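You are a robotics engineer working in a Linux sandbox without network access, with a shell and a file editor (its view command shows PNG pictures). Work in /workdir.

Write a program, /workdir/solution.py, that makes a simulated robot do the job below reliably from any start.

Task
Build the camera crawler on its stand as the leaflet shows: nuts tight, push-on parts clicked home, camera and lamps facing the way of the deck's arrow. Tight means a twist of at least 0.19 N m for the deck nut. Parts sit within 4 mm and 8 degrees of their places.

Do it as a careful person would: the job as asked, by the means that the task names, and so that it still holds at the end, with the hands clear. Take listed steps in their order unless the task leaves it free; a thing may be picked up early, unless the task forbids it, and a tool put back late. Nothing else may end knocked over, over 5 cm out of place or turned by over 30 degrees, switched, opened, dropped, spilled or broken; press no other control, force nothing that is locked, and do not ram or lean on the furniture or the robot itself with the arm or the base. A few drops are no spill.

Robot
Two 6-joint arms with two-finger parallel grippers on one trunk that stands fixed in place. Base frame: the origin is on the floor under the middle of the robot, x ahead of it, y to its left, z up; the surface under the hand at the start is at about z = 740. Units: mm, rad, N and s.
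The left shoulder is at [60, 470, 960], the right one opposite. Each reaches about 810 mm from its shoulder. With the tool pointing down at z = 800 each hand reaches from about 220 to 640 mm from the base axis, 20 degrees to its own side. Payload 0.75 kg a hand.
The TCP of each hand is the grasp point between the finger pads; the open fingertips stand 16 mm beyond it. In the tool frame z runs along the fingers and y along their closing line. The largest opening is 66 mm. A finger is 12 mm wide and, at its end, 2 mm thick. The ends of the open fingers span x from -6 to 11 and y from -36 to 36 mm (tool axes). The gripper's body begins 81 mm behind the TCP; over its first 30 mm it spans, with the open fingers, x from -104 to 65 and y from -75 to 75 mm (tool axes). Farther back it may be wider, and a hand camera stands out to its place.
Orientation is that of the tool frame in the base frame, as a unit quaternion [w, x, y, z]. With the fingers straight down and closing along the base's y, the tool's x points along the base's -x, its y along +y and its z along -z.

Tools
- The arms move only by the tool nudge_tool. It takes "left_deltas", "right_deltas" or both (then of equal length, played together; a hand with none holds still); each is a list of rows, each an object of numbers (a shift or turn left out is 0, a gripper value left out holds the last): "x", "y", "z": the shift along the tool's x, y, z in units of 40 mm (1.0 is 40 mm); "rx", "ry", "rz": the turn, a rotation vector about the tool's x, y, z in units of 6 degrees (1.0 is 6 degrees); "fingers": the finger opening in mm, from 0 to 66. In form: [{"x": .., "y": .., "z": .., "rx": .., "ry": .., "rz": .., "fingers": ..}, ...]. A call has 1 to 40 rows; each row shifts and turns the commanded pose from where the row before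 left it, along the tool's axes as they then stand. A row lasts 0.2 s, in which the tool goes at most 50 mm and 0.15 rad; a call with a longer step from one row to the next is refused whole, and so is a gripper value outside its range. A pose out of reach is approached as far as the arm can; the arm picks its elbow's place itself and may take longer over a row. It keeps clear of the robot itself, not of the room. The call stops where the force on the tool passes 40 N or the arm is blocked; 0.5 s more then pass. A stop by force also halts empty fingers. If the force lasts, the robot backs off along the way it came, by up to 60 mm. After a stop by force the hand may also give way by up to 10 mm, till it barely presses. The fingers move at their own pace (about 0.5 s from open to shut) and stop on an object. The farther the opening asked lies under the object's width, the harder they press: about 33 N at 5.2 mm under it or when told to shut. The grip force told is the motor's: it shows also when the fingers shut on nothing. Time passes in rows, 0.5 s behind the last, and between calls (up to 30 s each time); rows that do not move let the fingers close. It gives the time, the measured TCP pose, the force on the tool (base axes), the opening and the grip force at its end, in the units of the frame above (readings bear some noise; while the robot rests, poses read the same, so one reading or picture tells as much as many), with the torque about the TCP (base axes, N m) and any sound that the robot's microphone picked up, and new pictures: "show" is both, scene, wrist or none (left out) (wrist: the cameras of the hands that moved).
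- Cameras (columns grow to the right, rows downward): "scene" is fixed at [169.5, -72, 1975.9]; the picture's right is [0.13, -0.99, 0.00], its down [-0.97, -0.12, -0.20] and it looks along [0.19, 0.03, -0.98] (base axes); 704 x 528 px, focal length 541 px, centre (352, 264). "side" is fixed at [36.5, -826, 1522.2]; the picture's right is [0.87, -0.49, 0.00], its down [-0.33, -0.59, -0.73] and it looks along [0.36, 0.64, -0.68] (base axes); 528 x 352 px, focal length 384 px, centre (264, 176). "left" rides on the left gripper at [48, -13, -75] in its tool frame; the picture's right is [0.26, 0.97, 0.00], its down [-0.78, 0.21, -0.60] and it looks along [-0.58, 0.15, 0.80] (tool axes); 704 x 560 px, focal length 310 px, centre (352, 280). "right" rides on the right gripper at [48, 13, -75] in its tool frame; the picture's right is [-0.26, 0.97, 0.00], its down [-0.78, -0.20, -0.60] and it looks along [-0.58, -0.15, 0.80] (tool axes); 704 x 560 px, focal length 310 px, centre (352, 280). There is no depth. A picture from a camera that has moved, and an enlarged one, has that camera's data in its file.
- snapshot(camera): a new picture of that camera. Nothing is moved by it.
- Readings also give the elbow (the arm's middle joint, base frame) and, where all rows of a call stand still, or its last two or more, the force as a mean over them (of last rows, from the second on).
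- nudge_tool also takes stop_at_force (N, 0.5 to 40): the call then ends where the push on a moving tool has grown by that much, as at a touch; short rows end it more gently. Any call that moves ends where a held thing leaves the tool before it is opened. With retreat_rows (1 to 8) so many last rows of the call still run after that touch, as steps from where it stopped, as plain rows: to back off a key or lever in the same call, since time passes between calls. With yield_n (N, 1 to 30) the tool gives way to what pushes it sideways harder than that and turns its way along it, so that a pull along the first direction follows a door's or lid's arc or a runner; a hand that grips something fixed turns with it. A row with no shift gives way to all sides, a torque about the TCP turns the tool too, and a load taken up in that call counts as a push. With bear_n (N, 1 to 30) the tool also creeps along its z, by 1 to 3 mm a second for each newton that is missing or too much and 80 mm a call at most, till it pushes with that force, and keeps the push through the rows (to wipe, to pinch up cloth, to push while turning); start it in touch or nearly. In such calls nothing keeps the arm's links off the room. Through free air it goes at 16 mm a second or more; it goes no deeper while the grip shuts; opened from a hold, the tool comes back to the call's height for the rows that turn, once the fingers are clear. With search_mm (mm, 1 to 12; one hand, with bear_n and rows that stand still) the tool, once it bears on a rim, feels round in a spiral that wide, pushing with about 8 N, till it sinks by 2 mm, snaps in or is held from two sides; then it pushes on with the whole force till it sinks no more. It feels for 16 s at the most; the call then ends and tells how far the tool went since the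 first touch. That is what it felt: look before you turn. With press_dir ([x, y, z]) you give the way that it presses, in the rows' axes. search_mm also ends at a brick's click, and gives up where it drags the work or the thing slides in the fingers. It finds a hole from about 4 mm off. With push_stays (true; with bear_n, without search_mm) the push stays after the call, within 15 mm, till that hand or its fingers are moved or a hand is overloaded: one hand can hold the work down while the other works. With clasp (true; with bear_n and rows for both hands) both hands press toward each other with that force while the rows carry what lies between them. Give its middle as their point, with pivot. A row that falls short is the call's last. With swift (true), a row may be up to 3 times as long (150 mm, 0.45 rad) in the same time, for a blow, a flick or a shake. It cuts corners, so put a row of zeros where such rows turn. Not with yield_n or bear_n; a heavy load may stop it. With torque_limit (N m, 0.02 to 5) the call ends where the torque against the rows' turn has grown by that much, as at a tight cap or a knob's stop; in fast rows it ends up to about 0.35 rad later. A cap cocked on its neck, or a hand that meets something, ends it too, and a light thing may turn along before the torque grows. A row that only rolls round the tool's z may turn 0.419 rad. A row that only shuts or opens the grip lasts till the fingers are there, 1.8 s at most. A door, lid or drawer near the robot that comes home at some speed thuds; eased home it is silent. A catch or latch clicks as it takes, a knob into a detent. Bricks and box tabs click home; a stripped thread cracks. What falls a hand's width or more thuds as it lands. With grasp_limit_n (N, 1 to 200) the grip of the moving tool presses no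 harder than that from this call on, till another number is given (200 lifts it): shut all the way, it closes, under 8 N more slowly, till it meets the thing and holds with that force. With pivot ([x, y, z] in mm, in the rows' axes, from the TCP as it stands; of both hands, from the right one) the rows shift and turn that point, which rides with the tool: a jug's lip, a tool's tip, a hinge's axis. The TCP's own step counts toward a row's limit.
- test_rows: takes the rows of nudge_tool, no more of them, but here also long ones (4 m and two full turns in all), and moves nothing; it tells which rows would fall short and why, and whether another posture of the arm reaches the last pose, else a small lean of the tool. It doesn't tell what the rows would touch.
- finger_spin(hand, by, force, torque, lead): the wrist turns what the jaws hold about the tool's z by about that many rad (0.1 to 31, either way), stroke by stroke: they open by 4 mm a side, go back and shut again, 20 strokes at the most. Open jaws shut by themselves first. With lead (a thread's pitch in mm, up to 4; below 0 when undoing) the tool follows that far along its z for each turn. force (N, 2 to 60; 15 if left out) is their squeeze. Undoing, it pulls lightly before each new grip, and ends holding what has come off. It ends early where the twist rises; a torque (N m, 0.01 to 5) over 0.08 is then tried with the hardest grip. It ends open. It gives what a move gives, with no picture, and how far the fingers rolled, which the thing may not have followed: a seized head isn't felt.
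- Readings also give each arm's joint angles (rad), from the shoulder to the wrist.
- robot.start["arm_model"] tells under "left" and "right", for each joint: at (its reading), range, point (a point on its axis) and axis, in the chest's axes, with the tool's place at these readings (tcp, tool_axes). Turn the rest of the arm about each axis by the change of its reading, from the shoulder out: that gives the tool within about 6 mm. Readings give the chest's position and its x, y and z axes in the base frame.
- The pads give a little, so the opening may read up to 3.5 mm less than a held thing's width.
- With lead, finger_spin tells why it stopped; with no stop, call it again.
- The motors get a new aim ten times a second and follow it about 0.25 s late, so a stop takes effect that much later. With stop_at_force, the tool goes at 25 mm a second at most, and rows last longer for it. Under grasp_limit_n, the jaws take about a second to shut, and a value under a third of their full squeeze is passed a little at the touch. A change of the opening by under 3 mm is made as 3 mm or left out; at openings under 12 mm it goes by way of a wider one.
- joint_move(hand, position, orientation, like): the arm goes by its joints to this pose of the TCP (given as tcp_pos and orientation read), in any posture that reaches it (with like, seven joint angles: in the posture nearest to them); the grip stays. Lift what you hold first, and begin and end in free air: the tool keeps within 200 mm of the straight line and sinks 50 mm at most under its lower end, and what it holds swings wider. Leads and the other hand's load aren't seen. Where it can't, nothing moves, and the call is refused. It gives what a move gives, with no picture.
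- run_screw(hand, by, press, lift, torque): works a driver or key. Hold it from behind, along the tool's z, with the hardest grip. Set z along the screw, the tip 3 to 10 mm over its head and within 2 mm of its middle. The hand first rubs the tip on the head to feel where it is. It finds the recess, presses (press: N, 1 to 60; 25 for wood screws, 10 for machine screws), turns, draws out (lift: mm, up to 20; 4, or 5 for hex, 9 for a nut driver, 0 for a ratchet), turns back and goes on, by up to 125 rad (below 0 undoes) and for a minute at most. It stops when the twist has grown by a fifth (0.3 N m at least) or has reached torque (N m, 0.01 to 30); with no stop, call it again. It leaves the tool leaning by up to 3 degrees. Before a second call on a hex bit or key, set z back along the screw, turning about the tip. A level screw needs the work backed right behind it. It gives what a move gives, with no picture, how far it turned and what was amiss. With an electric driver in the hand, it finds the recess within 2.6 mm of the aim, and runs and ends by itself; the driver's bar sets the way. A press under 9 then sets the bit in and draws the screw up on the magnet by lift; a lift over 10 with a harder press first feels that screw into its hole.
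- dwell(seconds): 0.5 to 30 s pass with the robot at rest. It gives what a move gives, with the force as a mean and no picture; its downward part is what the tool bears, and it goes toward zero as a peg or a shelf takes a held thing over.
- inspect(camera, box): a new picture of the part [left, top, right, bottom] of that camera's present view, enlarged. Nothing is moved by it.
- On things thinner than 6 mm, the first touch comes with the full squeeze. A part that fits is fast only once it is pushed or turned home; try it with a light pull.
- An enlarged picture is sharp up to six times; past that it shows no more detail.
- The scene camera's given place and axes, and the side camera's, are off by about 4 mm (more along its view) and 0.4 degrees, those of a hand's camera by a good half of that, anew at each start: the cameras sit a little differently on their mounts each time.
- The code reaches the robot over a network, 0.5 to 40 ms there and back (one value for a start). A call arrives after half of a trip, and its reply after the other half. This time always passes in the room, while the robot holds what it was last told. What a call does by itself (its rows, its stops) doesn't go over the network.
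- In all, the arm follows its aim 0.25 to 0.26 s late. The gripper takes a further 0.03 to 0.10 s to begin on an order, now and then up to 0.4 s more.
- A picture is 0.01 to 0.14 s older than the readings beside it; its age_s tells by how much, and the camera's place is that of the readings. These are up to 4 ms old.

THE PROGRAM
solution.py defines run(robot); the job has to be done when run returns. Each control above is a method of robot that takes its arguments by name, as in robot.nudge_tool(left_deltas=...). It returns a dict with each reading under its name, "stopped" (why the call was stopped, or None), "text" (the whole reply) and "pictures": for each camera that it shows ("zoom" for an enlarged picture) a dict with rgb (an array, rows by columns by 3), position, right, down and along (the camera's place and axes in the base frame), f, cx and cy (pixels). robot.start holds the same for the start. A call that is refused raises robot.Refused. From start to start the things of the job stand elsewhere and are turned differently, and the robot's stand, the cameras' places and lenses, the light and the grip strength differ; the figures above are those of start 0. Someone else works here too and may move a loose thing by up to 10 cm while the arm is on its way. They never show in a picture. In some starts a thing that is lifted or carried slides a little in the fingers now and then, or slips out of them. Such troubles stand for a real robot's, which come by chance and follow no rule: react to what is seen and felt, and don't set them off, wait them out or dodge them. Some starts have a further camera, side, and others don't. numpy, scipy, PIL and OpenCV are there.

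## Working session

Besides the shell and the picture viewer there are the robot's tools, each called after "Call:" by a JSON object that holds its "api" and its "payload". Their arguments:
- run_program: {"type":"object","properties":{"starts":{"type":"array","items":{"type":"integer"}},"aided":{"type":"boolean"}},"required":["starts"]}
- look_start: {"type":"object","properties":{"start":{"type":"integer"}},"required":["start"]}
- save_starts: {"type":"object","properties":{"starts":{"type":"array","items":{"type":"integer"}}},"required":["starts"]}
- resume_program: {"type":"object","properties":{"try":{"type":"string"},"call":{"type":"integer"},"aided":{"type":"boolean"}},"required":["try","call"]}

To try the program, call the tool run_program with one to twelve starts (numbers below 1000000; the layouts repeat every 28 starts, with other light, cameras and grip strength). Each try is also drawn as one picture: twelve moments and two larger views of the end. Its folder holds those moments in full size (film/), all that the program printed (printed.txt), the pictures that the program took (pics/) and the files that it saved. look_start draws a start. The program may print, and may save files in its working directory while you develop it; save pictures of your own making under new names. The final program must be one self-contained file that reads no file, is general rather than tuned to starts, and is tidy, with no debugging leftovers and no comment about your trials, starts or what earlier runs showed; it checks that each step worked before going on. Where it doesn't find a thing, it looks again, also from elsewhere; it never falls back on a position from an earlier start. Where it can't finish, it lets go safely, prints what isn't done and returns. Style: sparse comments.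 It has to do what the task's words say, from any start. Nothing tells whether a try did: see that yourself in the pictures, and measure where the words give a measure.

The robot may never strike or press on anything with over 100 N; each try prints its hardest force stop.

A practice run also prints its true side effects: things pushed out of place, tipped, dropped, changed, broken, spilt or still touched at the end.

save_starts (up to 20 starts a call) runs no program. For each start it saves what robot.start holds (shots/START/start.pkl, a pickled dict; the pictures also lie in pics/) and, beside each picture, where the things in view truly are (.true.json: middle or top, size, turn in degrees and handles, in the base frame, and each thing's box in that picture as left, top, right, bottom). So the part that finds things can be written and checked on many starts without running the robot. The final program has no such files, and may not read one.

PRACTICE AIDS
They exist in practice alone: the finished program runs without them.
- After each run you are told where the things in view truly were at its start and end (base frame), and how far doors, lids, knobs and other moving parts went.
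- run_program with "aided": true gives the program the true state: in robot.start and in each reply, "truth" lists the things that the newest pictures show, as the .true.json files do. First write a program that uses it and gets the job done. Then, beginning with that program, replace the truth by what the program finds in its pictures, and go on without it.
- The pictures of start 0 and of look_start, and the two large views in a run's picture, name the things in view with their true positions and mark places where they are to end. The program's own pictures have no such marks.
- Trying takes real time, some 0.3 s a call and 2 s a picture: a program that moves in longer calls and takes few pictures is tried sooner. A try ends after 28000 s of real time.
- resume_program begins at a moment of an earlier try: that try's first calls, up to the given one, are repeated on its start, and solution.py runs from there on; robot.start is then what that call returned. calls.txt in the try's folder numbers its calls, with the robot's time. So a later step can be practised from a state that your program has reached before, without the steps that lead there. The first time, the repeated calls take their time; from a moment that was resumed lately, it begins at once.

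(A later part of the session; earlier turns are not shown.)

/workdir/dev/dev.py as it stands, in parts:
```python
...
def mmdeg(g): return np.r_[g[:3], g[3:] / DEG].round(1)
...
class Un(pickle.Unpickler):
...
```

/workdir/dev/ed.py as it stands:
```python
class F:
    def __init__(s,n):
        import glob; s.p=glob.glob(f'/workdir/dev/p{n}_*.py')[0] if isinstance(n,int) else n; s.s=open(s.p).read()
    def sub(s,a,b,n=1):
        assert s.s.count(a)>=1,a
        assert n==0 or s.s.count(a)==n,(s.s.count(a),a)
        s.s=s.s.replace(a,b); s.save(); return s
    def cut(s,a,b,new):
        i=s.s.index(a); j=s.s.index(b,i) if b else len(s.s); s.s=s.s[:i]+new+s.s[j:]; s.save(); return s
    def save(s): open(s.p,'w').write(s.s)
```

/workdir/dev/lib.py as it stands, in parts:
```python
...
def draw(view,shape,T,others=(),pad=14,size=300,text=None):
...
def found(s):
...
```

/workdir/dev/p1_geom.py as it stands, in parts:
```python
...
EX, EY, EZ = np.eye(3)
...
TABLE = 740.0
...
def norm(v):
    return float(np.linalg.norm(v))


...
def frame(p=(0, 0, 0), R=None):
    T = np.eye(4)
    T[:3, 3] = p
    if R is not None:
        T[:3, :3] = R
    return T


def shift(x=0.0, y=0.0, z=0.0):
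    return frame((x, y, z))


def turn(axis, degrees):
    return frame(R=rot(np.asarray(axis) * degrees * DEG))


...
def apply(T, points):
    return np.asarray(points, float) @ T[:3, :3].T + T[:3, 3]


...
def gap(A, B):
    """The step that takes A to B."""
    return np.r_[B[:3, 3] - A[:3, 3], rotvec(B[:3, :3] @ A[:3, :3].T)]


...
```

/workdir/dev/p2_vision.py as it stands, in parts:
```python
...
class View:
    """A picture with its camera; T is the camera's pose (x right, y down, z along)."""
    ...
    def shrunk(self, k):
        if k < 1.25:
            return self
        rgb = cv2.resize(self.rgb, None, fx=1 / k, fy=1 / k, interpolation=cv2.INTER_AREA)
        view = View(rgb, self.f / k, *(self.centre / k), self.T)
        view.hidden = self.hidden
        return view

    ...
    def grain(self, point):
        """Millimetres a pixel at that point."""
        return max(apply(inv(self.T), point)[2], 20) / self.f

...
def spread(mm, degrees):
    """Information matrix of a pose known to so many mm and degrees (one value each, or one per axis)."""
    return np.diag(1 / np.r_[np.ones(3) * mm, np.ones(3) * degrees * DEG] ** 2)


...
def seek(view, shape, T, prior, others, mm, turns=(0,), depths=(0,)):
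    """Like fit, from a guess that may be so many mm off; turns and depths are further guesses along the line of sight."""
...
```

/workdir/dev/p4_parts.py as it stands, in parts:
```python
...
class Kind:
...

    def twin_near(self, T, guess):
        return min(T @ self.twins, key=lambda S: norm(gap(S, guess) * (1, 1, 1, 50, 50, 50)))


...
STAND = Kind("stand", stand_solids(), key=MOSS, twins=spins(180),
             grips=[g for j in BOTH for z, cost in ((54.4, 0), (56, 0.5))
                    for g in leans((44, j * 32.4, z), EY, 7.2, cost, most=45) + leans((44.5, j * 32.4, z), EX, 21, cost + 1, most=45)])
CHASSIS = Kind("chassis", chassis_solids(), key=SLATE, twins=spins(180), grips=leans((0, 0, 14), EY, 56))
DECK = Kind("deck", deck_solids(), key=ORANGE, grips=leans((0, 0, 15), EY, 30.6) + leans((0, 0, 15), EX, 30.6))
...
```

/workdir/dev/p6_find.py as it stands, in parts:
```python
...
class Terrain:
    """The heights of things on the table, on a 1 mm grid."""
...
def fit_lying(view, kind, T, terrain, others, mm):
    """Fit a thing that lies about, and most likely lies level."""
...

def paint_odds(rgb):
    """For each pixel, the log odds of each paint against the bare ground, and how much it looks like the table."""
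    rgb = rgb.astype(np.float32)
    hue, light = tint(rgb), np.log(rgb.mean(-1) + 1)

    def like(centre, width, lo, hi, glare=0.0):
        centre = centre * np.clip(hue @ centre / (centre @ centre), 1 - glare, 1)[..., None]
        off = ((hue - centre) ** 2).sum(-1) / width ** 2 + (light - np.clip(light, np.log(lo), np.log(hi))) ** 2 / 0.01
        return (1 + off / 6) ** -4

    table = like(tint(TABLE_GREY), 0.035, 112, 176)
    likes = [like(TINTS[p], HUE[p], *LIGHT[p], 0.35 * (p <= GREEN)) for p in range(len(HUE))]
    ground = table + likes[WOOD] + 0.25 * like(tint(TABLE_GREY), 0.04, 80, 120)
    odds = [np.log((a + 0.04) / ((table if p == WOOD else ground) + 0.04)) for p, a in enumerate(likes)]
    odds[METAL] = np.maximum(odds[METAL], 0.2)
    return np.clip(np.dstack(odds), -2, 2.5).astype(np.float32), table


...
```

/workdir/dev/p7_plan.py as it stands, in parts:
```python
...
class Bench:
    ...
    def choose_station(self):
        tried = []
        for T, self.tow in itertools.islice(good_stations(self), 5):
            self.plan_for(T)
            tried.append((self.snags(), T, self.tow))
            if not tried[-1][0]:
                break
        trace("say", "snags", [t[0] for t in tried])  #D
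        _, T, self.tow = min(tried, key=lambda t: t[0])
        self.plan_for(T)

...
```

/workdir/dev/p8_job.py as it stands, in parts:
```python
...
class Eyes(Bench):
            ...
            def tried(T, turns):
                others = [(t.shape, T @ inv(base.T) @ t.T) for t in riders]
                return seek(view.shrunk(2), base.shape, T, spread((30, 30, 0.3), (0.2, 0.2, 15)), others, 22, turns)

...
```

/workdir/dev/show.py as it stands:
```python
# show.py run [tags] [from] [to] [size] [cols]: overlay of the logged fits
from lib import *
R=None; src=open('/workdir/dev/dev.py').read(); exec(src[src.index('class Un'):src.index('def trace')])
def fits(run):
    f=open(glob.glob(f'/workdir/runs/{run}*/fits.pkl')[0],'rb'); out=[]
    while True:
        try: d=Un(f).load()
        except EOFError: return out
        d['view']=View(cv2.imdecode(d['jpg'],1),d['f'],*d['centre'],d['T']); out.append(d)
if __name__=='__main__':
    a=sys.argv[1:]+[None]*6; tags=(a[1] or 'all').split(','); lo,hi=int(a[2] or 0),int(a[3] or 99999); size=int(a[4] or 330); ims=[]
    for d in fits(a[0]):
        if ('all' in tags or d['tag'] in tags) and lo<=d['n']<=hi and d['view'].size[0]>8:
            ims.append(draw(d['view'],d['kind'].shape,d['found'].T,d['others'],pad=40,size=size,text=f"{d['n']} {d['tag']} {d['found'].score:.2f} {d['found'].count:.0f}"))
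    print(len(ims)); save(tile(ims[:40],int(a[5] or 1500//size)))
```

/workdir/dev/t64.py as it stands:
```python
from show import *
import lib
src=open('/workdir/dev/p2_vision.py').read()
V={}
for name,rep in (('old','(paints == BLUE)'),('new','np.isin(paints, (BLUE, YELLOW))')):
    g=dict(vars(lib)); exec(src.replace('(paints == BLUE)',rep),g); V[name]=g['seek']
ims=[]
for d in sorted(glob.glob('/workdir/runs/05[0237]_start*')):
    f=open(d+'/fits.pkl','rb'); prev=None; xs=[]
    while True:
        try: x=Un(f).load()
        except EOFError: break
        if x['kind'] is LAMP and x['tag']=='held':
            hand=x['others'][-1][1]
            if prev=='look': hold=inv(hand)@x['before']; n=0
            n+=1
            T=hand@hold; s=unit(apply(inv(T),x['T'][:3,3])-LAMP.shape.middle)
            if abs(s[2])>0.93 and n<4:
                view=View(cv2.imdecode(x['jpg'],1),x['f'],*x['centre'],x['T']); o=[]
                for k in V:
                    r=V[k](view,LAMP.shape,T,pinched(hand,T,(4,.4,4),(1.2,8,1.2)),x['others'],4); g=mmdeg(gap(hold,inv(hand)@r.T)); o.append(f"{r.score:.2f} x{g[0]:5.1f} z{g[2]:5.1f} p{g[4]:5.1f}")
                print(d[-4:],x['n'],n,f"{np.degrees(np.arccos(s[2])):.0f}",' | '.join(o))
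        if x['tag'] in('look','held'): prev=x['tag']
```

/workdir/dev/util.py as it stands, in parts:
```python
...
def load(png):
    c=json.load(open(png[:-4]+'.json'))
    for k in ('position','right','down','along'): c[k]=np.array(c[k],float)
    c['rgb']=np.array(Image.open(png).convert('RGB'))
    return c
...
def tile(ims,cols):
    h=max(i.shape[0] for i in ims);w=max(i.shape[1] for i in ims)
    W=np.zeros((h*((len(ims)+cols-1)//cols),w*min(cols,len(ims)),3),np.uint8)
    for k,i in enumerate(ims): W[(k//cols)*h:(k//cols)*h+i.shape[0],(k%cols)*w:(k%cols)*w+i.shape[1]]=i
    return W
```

```bash
cd /workdir/dev; echo 'def mmdeg(g): return np.r_[g[:3], g[3:] / DEG].round(1)' >> lib.py; python3 t64.py
```

```text
1024 113 1 17 0.59 x  0.6 z -0.4 p -0.8 | 0.60 x  0.8 z -0.4 p -0.5
1024 115 2 17 0.52 x -0.3 z  0.4 p -2.5 | 0.67 x  1.3 z -0.6 p  0.2
1024 265 1 15 0.59 x -0.2 z  1.7 p  0.4 | 0.54 x -0.3 z -0.2 p -2.3
1024 267 2 15 0.53 x -0.4 z  1.5 p -0.0 | 0.48 x -0.5 z -0.1 p -2.4
1024 1271 1 14 0.60 x  0.4 z -2.3 p -4.0 | 0.60 x  0.5 z -2.3 p -4.0
1024 1273 2 14 0.56 x  0.7 z -1.0 p -1.5 | 0.64 x  0.5 z -2.7 p -4.0
1024 1279 3 14 0.63 x  0.9 z  0.2 p  0.4 | 0.60 x  0.9 z  0.2 p  0.4
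1030 1020 1 17 0.52 x -0.7 z -0.8 p -1.0 | 0.55 x  0.2 z -1.1 p  0.8
1030 1022 2 17 0.58 x -0.7 z -1.1 p -1.1 | 0.52 x  1.9 z -1.9 p  3.8
1030 1027 3 17 0.53 x -0.7 z -1.0 p -1.0 | 0.41 x -0.6 z -1.1 p -1.0
1030 1404 1 18 0.59 x -0.6 z -1.3 p -0.0 | 0.43 x -0.5 z -1.4 p  0.1
1030 1406 2 18 0.46 x -0.4 z -1.4 p  0.2 | 0.64 x  1.3 z -2.5 p  2.8
1032 330 1 17 0.49 x -1.8 z -0.1 p -1.7 | 0.51 x -0.9 z -0.3 p  0.1
1032 333 2 17 0.58 x -1.4 z -0.1 p -0.8 | 0.60 x  1.0 z -0.8 p  3.6
1033 1222 1 18 0.57 x -1.1 z -1.9 p -0.2 | 0.45 x -1.1 z -2.0 p -0.2
1033 1224 2 18 0.57 x -1.7 z -1.6 p -1.3 | 0.46 x  0.6 z -3.1 p  2.3
1033 1230 3 18 0.66 x -0.8 z -2.1 p -0.0 | 0.39 x  0.7 z -3.1 p  2.3
1035 98 1 18 0.07 x -1.1 z  0.4 p  2.5 | 0.24 x -1.5 z -0.6 p -3.0
1035 101 2 18 0.03 x -0.4 z  0.5 p -0.6 | 0.09 x -1.6 z  0.1 p -2.6
1035 343 1 18 0.48 x  0.4 z -0.9 p -0.3 | 0.45 x  0.5 z -0.9 p -0.0
1035 345 2 18 0.42 x -1.3 z  0.2 p -3.2 | 0.60 x  0.3 z -0.8 p -0.4
1035 1880 1 14 0.47 x -0.3 z -0.3 p  0.3 | 0.51 x -0.7 z -3.2 p -4.2
1035 1883 2 14 0.61 x -0.2 z -0.2 p  0.7 | 0.63 x -0.6 z -3.4 p -4.2
1035 1886 3 14 0.65 x -0.7 z -3.4 p -4.3 | 0.53 x -0.9 z -3.3 p -4.5
1035 1919 1 15 0.40 x  1.2 z -0.9 p -0.3 | 0.58 x  1.4 z -2.8 p -2.4
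1035 1922 2 15 0.63 x  1.2 z -1.7 p -1.6 | 0.43 x  1.3 z -0.8 p -0.2
1035 1927 3 15 0.67 x  1.3 z -1.2 p -0.6 | 0.39 x  1.2 z -0.9 p -0.5
2016 978 1 18 0.56 x  0.6 z -2.2 p  0.8 | 0.54 x  0.6 z -2.2 p  0.8
2016 980 2 18 0.65 x  0.5 z -2.2 p  0.6 | 0.50 x  0.7 z -2.4 p  0.9
2016 985 3 18 0.73 x -0.4 z -1.6 p -0.9 | 0.45 x  0.8 z -2.4 p  1.2
2017 928 1 19 0.53 x  0.2 z -1.4 p  0.4 | 0.42 x  0.2 z -1.4 p  0.5
2017 930 2 19 0.48 x  1.1 z -1.8 p  1.9 | 0.71 x  0.7 z -1.6 p  1.2
2017 1025 1 19 0.53 x  0.5 z  0.5 p  0.1 | 0.37 x  1.5 z -0.2 p  1.8
2017 1027 2 19 0.50 x  1.7 z -0.2 p  2.1 | 0.70 x  2.5 z -0.7 p  3.4
2018 313 1 19 0.53 x -0.8 z -0.6 p -0.2 | 0.49 x -0.7 z -0.6 p -0.1
2018 315 2 19 0.48 x -0.5 z -0.7 p  0.3 | 0.52 x -0.4 z -0.8 p  0.4
2019 104 1 18 0.50 x  0.2 z -0.4 p  0.3 | 0.48 x  0.2 z -0.4 p  0.3
2019 106 2 18 0.48 x -1.7 z  0.7 p -3.2 | 0.70 x  0.7 z -0.8 p  0.8
2020 1250 1 18 0.62 x  0.5 z -1.4 p  0.1 | 0.55 x  0.5 z -1.4 p  0.2
2020 1252 2 18 0.64 x  0.6 z -1.5 p  0.1 | 0.46 x  0.6 z -1.4 p  0.1
2020 1256 3 18 0.71 x  0.6 z -1.5 p -0.0 | 0.46 x  0.6 z -1.5 p -0.0
2021 288 1 17 0.53 x  0.6 z -0.4 p  0.0 | 0.52 x  0.6 z -0.5 p -0.1
2021 290 2 17 0.50 x -0.8 z -3.9 p -6.0 | 0.67 x  1.1 z -1.0 p  0.3
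2021 297 3 17 0.54 x  1.0 z -1.0 p  0.1 | 0.69 x  1.2 z -1.0 p  0.4
2022 916 1 17 0.52 x  0.6 z -2.2 p -1.1 | 0.57 x  0.5 z -2.2 p -1.4
2022 918 2 17 0.46 x  1.3 z -2.6 p -0.1 | 0.70 x  2.1 z -3.1 p  1.2
2022 937 1 16 0.63 x  1.2 z -1.5 p -4.2 | 0.66 x  1.2 z -1.2 p -4.0
2022 939 2 16 0.65 x  1.5 z  1.6 p  0.4 | 0.53 x  1.5 z  1.5 p  0.3
2022 945 3 16 0.65 x  1.5 z  1.7 p  0.5 | 0.49 x  1.5 z  1.7 p  0.5
2022 1208 1 161 0.67 x -0.3 z  0.6 p -0.8 | 0.45 x -0.3 z  0.6 p -0.9
2022 1210 2 161 0.76 x -0.3 z  0.6 p -0.9 | 0.44 x -0.3 z  0.8 p -1.0
2022 1229 1 17 0.54 x  0.1 z -1.7 p  0.1 | 0.57 x  0.0 z -1.5 p  0.0
2022 1231 2 17 0.47 x  0.4 z -1.8 p  0.6 | 0.68 x  0.5 z -1.8 p  0.8
2023 157 1 19 0.55 x  1.2 z -1.2 p  0.8 | 0.41 x  1.2 z -1.2 p  0.7
2023 159 2 19 0.56 x  1.7 z -1.5 p  1.7 | 0.72 x  1.5 z -1.3 p  1.3
2023 1484 1 13 0.59 x -0.7 z -2.4 p -2.7 | 0.62 x -0.7 z -2.4 p -2.7
2023 1486 2 13 0.63 x -0.7 z -2.5 p -2.8 | 0.50 x -0.8 z -2.4 p -2.8
2023 1491 3 13 0.56 x -0.8 z -2.4 p -2.7 | 0.53 x -0.6 z -0.4 p -0.1
2024 597 1 18 0.54 x  0.2 z -0.1 p -1.4 | 0.50 x  0.2 z -0.1 p -1.5
2024 599 2 18 0.43 x -0.1 z  0.2 p -1.9 | 0.55 x  0.0 z  0.2 p -1.7
2024 1311 1 15 0.41 x  1.0 z  0.8 p  1.5 | 0.51 x  0.8 z -1.4 p -1.8
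2024 1314 2 15 0.64 x  0.9 z  0.3 p  0.8 | 0.43 x  0.9 z  0.3 p  0.8
2024 1318 3 15 0.66 x  0.9 z  0.3 p  0.7 | 0.39 x  0.9 z  0.3 p  0.7
2025 338 1 17 0.50 x  0.4 z -1.5 p -0.2 | 0.44 x  0.4 z -1.5 p -0.1
2025 340 2 17 0.53 x  0.8 z -1.7 p  0.3 | 0.71 x  0.9 z -1.7 p  0.5
2025 436 1 14 0.56 x -1.6 z -1.3 p -5.0 | 0.56 x -1.6 z -1.3 p -5.0
2025 438 2 14 0.52 x -1.5 z -1.0 p -4.7 | 0.72 x -0.7 z -0.9 p -3.3
2025 1434 1 14 0.47 x -0.9 z -1.3 p -3.8 | 0.40 x  0.1 z -1.1 p -2.0
2025 1436 2 14 0.65 x -1.2 z -1.4 p -4.2 | 0.35 x  0.2 z -0.8 p -1.1
2025 1441 3 14 0.64 x -0.4 z  0.6 p -0.1 | 0.65 x -2.0 z -1.7 p -5.7
2026 1229 1 16 0.58 x -2.1 z -0.4 p -1.2 | 0.59 x -2.1 z -0.4 p -1.2
2026 1231 2 16 0.54 x -2.3 z -0.2 p -1.2 | 0.45 x  0.4 z -1.3 p  3.5
2026 1235 3 16 0.58 x -2.3 z -0.2 p -1.1 | 0.39 x  0.4 z -1.3 p  3.5
2026 1263 1 16 0.67 x  1.1 z -0.9 p  0.0 | 0.62 x  1.2 z -0.9 p  0.1
2026 1265 2 16 0.54 x -0.3 z -0.0 p -2.5 | 0.51 x  1.3 z -1.1 p  0.1
2026 1269 3 16 0.68 x -0.2 z -0.2 p -2.3 | 0.44 x  0.0 z -0.3 p -2.0
2028 106 1 17 0.58 x -0.2 z -1.4 p  0.3 | 0.58 x -0.3 z -1.4 p  0.2
2028 108 2 17 0.50 x -0.5 z -1.3 p -0.1 | 0.71 x -0.3 z -1.4 p  0.3
2034 125 1 17 0.53 x -0.6 z -2.3 p -0.7 | 0.51 x -0.3 z -2.4 p -0.1
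2034 127 2 17 0.52 x -0.0 z -0.7 p  1.3 | 0.57 x  0.1 z -0.7 p  1.4
2034 1117 1 17 0.64 x  1.6 z -1.6 p -0.2 | 0.56 x  1.6 z -1.6 p -0.2
2034 1119 2 17 0.46 x  0.7 z -0.9 p -1.6 | 0.49 x  2.1 z -1.8 p  0.8
2029 1013 1 16 0.49 x  0.5 z -1.7 p  0.2 | 0.48 x  0.5 z -1.7 p  0.1
2029 1015 2 16 0.48 x  1.2 z -2.2 p  1.3 | 0.74 x  2.0 z -2.7 p  2.5
2029 1092 1 16 0.59 x -0.8 z -2.6 p -1.5 | 0.59 x -0.2 z -3.0 p -0.6
2029 1094 2 16 0.71 x -0.4 z -2.8 p -0.9 | 0.48 x -0.4 z -2.9 p -0.9
2029 1099 3 16 0.68 x -1.2 z -2.4 p -2.1 | 0.42 x -0.1 z -3.0 p -0.3
2031 359 1 16 0.47 x  0.6 z -2.2 p  0.0 | 0.55 x  0.7 z -2.3 p  0.1
2031 361 2 16 0.48 x -0.5 z -1.3 p -1.6 | 0.70 x  2.4 z -3.1 p  2.8
2032 109 1 18 0.47 x  1.3 z -2.9 p  0.4 | 0.43 x  1.2 z -2.8 p  0.4
2032 111 2 18 0.31 x  0.6 z -4.0 p -4.0 | 0.48 x  2.6 z -3.5 p  3.0
2035 1396 1 17 0.54 x  1.1 z -1.6 p  0.4 | 0.49 x  1.1 z -1.6 p  0.4
2035 1398 2 17 0.68 x  2.1 z -2.1 p  2.2 | 0.69 x  1.3 z -1.6 p  1.0
2035 1403 3 17 0.52 x  1.3 z -1.6 p  0.8 | 0.37 x  1.4 z -1.7 p  1.0
2036 1224 1 19 0.50 x  0.0 z -1.4 p -1.2 | 0.55 x  0.0 z -1.4 p -1.2
2036 1226 2 19 0.48 x -0.1 z -1.7 p -1.9 | 0.70 x -0.1 z -1.7 p -1.8
2036 1246 1 12 0.59 x -1.3 z -3.8 p -3.8 | 0.57 x -1.6 z -3.9 p -4.5
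2036 1248 2 12 0.64 x -1.6 z -4.0 p -4.4 | 0.64 x -1.6 z -4.1 p -4.5
2036 1253 3 12 0.39 x  0.8 z -3.7 p -0.2 | 0.38 x  0.2 z -3.5 p -1.0
2036 1488 1 159 0.17 x -0.3 z -1.3 p  0.2 | 0.19 x -0.4 z -0.8 p -0.1
2036 1491 2 159 0.28 x -0.4 z -1.5 p  0.3 | 0.14 x -0.6 z -0.7 p -0.3
2036 1516 1 18 0.50 x -0.6 z -1.5 p -2.3 | 0.43 x -0.6 z -1.5 p -2.3
2036 1518 2 18 0.58 x  0.2 z -1.7 p -0.2 | 0.38 x  0.2 z -2.2 p -2.9
2036 1524 3 18 0.57 x -0.3 z -1.0 p -0.1 | 0.35 x  0.2 z -2.2 p -3.1
2036 1738 1 13 0.27 x  1.0 z  1.6 p -2.6 | 0.29 x  1.6 z  1.4 p -1.8
2036 1741 2 13 0.29 x -1.5 z -0.0 p -1.2 | 0.29 x  2.0 z  1.3 p -1.1
2036 1745 3 13 0.32 x -2.1 z  1.5 p -1.2 | 0.16 x -1.0 z -1.0 p  0.4
```

```bash
cd /workdir/dev; python3 - <<'E'
from ed import *
F(4).sub('''    def twin_near(self, T, guess):''','''    def ways(self, rest, yaws):
        """The rest turned by each of the yaws, but for those that look alike."""
        ways = []
        for T in (turn(EZ, yaw) @ rest for yaw in yaws):
            if not ways or np.abs((T @ self.twins)[:, None, :3, :3] - np.array(ways)[:, :3, :3]).max((2, 3)).min() > 0.02:
                ways.append(T)
        return ways

    def twin_near(self, T, guess):''')
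F(6).sub('''            tried = []
            for yaw in yaws:
                T = frame(ground) @ turn(EZ, yaw) @ rest
                if tried and (np.abs((T @ kind.twins)[:, None, :3, :3] - tried).max((2, 3)) < 0.02).any():
                    continue
                tried.append(T[:3, :3])
''','''            for T in frame(ground) @ kind.ways(rest, yaws):
''').sub('''def paint_odds(rgb):''','''def worth(found):
    return (found.score - 0.25) * np.sqrt(found.count)


def fit_anyhow(view, kind, T, terrain, others):
    """Fit a thing that lies at about this place, in whichever of its rests."""
    middle, low = apply(T, kind.shape.middle), apply(T, kind.shape.skin)[:, 2].min()
    small = view.shrunk(kind.shape.reach / 40 / view.grain(middle))
    rough = [seek(small, kind.shape, frame((*middle[:2], low)) @ way, spread((8, 8, 1), (2, 2, 10)), others, 12)
             for rest in kind.rests for way in kind.ways(rest, range(0, 360, 20))]
    return max((fit_lying(view, kind, f.T, terrain, others, 4) for f in sorted(rough, key=worth)[-6:]), key=worth)


def paint_odds(rgb):''')
E
grep -n "ways" p7_plan.py | head; cat > t65.py <<'E'
from show import *
ims=[]
class Flat(Terrain):
    def __init__(s,z): Terrain.__init__(s,[]); s.heights[:]=z
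for d in sorted(glob.glob('/workdir/runs/'+sys.argv[1]+'_start*')):
    f=open(d+'/fits.pkl','rb')
    while True:
        try: x=Un(f).load()
        except EOFError: break
        k=x['kind']; f0=x['found']
        if x['tag']=='look' and k not in (STAND,CHASSIS,DECK) and f0.score<0.5:
            view=View(cv2.imdecode(x['jpg'],1),x['f'],*x['centre'],x['T']); t=time.time()
            T=f0.T if f0.score>0.3 else x['before']
            low=apply(x['before'],k.shape.skin)[:,2].min(); low=TABLE if low<744.5 else TABLE+9 if low<756 else low
            b=fit_anyhow(view,k,shift(z=low-apply(T,k.shape.skin)[:,2].min())@T,Flat(low),x['others'])
            g=mmdeg(gap(f0.T,k.twin_near(b.T,f0.T))); far=norm(g)>8
            print(d[-4:],x['n'],k.name[:5],f"{f0.score:.2f} {f0.count:.0f} {worth(f0):.1f} -> {b.score:.2f} {b.count:.0f} {worth(b):.1f}",g if far else '',f"{time.time()-t:.1f}s")
            if far and worth(b)>worth(f0) and b.score>.35: ims+=[draw(view,k.shape,f.T,x['others'],pad=40,size=250,text=f"{d[-4:]} {x['n']} {f.score:.2f} {f.count:.0f}") for f in (f0,b)]
save(tile(ims[:36],6))
E
time python3 t65.py 057
```

```text
197:    """The ways in which the arms could hold a thing at some places, with costs that are checked when needed."""
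297:    ground_spots, ways, places = np.reshape(ground_spots, (-1, 5)), [], []
301:            if not ways or np.abs((way @ kind.twins)[:, None, :3, :3] - np.array(ways)[:, :3, :3]).max((2, 3)).min() > 0.02:
302:                ways.append(way)
332:    lever, ways = complex(*(T[:3, :3] @ tab)[:2]), (goals - apply(T, tab)[:2]) @ (1, 1j)
333:    before = np.angle(ways / lever)
334:    after = 2 * np.arctan(np.tan(before / 2) * np.exp(-abs(ways * lever) / (SWING ** 2 + abs(lever) ** 2)))
391:    ways = stations[:, :3, 3] - stand.T[:3, 3]
392:    pushed = np.maximum(-(ways * (tabs @ stand.T[:3, :3].T)).sum(1), 0) / 55
393:    costs = np.tile(np.r_[0, 4 + 4 * bench.tows + np.linalg.norm(ways[1:], axis=1) / 100 + pushed[1:] / 25], 2)
2030 1221 lamp 0.49 74 2.1 -> 0.44 74 1.6  8.0s
2031 236 wheel 0.44 158 2.4 -> 0.58 175 4.3 [ -1.1   2.7   8.4   7.2  82.  -36.9] 5.1s
2031 1357 lamp 0.44 65 1.6 -> 0.40 65 1.2  5.6s
2032 757 deck  0.12 78 -1.2 -> 0.21 85 -0.4 [ 12.5 -13.1  21.8   1.2 -95.    0.7] 1.8s
2032 1581 roll  0.13 180 -1.6 -> 0.29 75 0.4 [-45.6  -4.2 -20.6  96.7  45.3 -54.4] 2.3s
2032 1601 roll  0.14 177 -1.4 -> 0.26 73 0.1 [-34.3  -2.8 -20.8  97.7  43.9 -52.6] 2.4s
2032 1624 roll  0.16 195 -1.3 -> 0.24 75 -0.1 [-49.2 -27.3 -21.7  66.   71.4 -68.4] 2.5s
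2032 1641 roll  0.18 181 -0.9 -> 0.30 72 0.4 [-52.2 -30.5 -14.8  68.   65.6 -60.2] 2.4s
2032 1658 roll  0.14 192 -1.6 -> 0.26 73 0.1 [-48.  -27.6 -20.2  63.3  72.6 -66.5] 2.4s
2032 1675 roll  0.14 192 -1.5 -> 0.30 73 0.4 [-60.6 -27.9 -22.   66.7  71.  -69.1] 2.5s
2032 1701 roll  0.15 189 -1.4 -> 0.29 76 0.3 [-41.4 -27.9 -18.8  64.2  71.  -65.9] 2.4s
2032 1718 roll  0.09 185 -2.2 -> 0.29 74 0.3 [-46.8  -1.3 -24.2  80.5  48.9 -46. ] 2.4s
2033 190 wheel 0.47 243 3.5 -> 0.61 243 5.6  5.5s
2033 308 wheel 0.15 191 -1.4 -> 0.09 188 -2.2 [  1.4  -2.9  -0.   -0.   -0.1 -10.3] 5.8s
2033 327 wheel 0.22 146 -0.4 -> 0.22 215 -0.4 [  35.2    7.4   -1.2  105.8 -101.2   44.6] 6.0s
2033 347 wheel 0.16 205 -1.3 -> 0.20 219 -0.7 [ 16.5   8.8  35.8  74.9  88.7 -59.2] 6.2s
2033 367 wheel 0.15 202 -1.5 -> 0.21 220 -0.6 [ 19.3   1.2  18.   74.9 101.5 -61.1] 6.0s
2033 387 wheel 0.14 199 -1.5 -> 0.19 219 -0.9 [ 19.3   2.9  17.8  76.3  98.7 -63.8] 6.1s
2033 407 wheel 0.14 199 -1.5 -> 0.21 219 -0.6 [ 17.4   2.6  20.   71.6 100.8 -57.5] 6.0s
2033 426 wheel 0.22 162 -0.4 -> 0.18 157 -0.9 [  -4.5   -1.9   12.3 -161.1  -37.7  -16.5] 5.9s
2033 446 wheel 0.17 208 -1.2 -> 0.21 220 -0.6 [ 19.5   6.8  31.7  78.5  90.2 -62.9] 6.0s
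2033 466 wheel 0.15 200 -1.5 -> 0.21 216 -0.7 [ 19.1   1.9  17.7  70.4 101.5 -57.1] 6.1s
2035 66 lamp 0.43 90 1.8 -> 0.66 76 3.6 [ -1.   -2.9  -6.2 -11.   -3.2   1.4] 5.7s
2035 153 wheel 0.48 233 3.6 -> 0.37 161 1.5 [  7.5 -10.5   0.5 130.6  16.8  37.3] 5.6s
2036 175 lamp 0.03 81 -2.0 -> 0.06 65 -1.6 [-22.6 -14.2   3.   72.2 -56.  -29.9] 5.2s
2036 1186 lamp 0.41 106 1.7 -> 0.41 70 1.3 [ -7.7   6.2  -8.8  38.8 100.9  73.5] 7.1s
2036 1188 lamp 0.37 123 1.4 -> 0.57 78 2.8 [  2.6   0.9   3.8 -12.   91.8 -10.1] 6.9s
2036 1190 lamp 0.32 82 0.6 -> 0.39 91 1.3 [ 2.  -0.  -1.4 -6.6 74.8 -0.4] 7.1s
2036 1476 lamp 0.36 102 1.1 -> 0.66 75 3.6 [  0.9  -3.3 -35.6 155.4 -90.3  -0. ] 6.2s
2036 1478 lamp 0.46 105 2.2 -> 0.65 72 3.4 [  3.2   1.9 -47.  149.2 -89.7   7.1] 5.4s
2036 1502 lamp 0.45 87 1.8 -> 0.72 112 4.9 [  24.   -41.7    0.1 -155.7  -89.2   -0.1] 6.1s
2036 1504 lamp 0.34 101 0.9 -> 0.74 82 4.4 [ 24.  -41.5   0.1   0.    0.1 178.5] 5.8s
2036 1506 lamp 0.45 78 1.8 -> 0.72 110 4.9 [  22.9  -42.1   -0.1 -157.4  -85.9   -0.1] 6.0s
2036 1649 lamp 0.48 71 2.0 -> 0.75 107 5.2 [  0.5   0.5  46.9 163.3 -74.1  -0.8] 8.4s
2036 1651 lamp 0.46 91 2.0 -> 0.66 127 4.7 [ -0.7   1.   46.7 163.8 -72.9   1.1] 8.7s
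2036 1704 lamp 0.38 51 1.0 -> 0.72 73 4.0 [ 13.6  18.3  11.8  82.4 -36.1  -0.2] 7.4s
2036 1729 lamp 0.42 69 1.4 -> 0.72 81 4.2 [ 12.   18.4  12.   75.2 -49.2  -0.2] 4.4s
2036 1833 lamp 0.03 92 -2.1 -> 0.16 89 -0.8 [-1.5 -6.  -2.   5.4 89.8 -2.6] 5.6s
2036 1937 lamp 0.05 88 -1.9 -> 0.12 58 -1.0 [ -9.9  27.6 -21.1  87.5  13.6 -14.3] 4.2s
2036 1978 lamp 0.00 78 -2.2 -> 0.00 76 -2.2 [ -8.6   1.9  -3.  -20.9 -88.2  20.8] 6.3s
2036 2019 lamp 0.00 119 -2.7 -> 0.00 76 -2.2 [   8.6   33.8    0.  -175.7   39.3    0. ] 6.5s
2036 2066 lamp 0.00 119 -2.7 -> 0.00 75 -2.2 [  1.8  32.3  -0.  179.8  -9.    0. ] 6.6s
2036 2089 lamp 0.21 69 -0.3 -> 0.37 53 0.9 [-4.5 -5.7  1.  -7.7 -0.  90.7] 7.4s
2036 2130 lamp 0.00 118 -2.7 -> 0.00 76 -2.2 [  7.5  34.4   0.  175.3 -40.8  -0. ] 6.4s
2036 2171 lamp 0.00 119 -2.7 -> 0.00 76 -2.2 [   0.9   33.     0.  -179.7    9.7   -0. ] 6.5s
2036 2218 lamp 0.00 78 -2.2 -> 0.00 76 -2.2 [ -9.    1.9  -3.  -21.1 -88.2  20.7] 6.8s
2036 2259 lamp 0.00 78 -2.2 -> 0.00 76 -2.2 [ -8.6   2.   -3.  -21.1 -88.2  20.7] 6.8s
real	4m21.011s
user	4m20.013s
sys	0m1.300s
```

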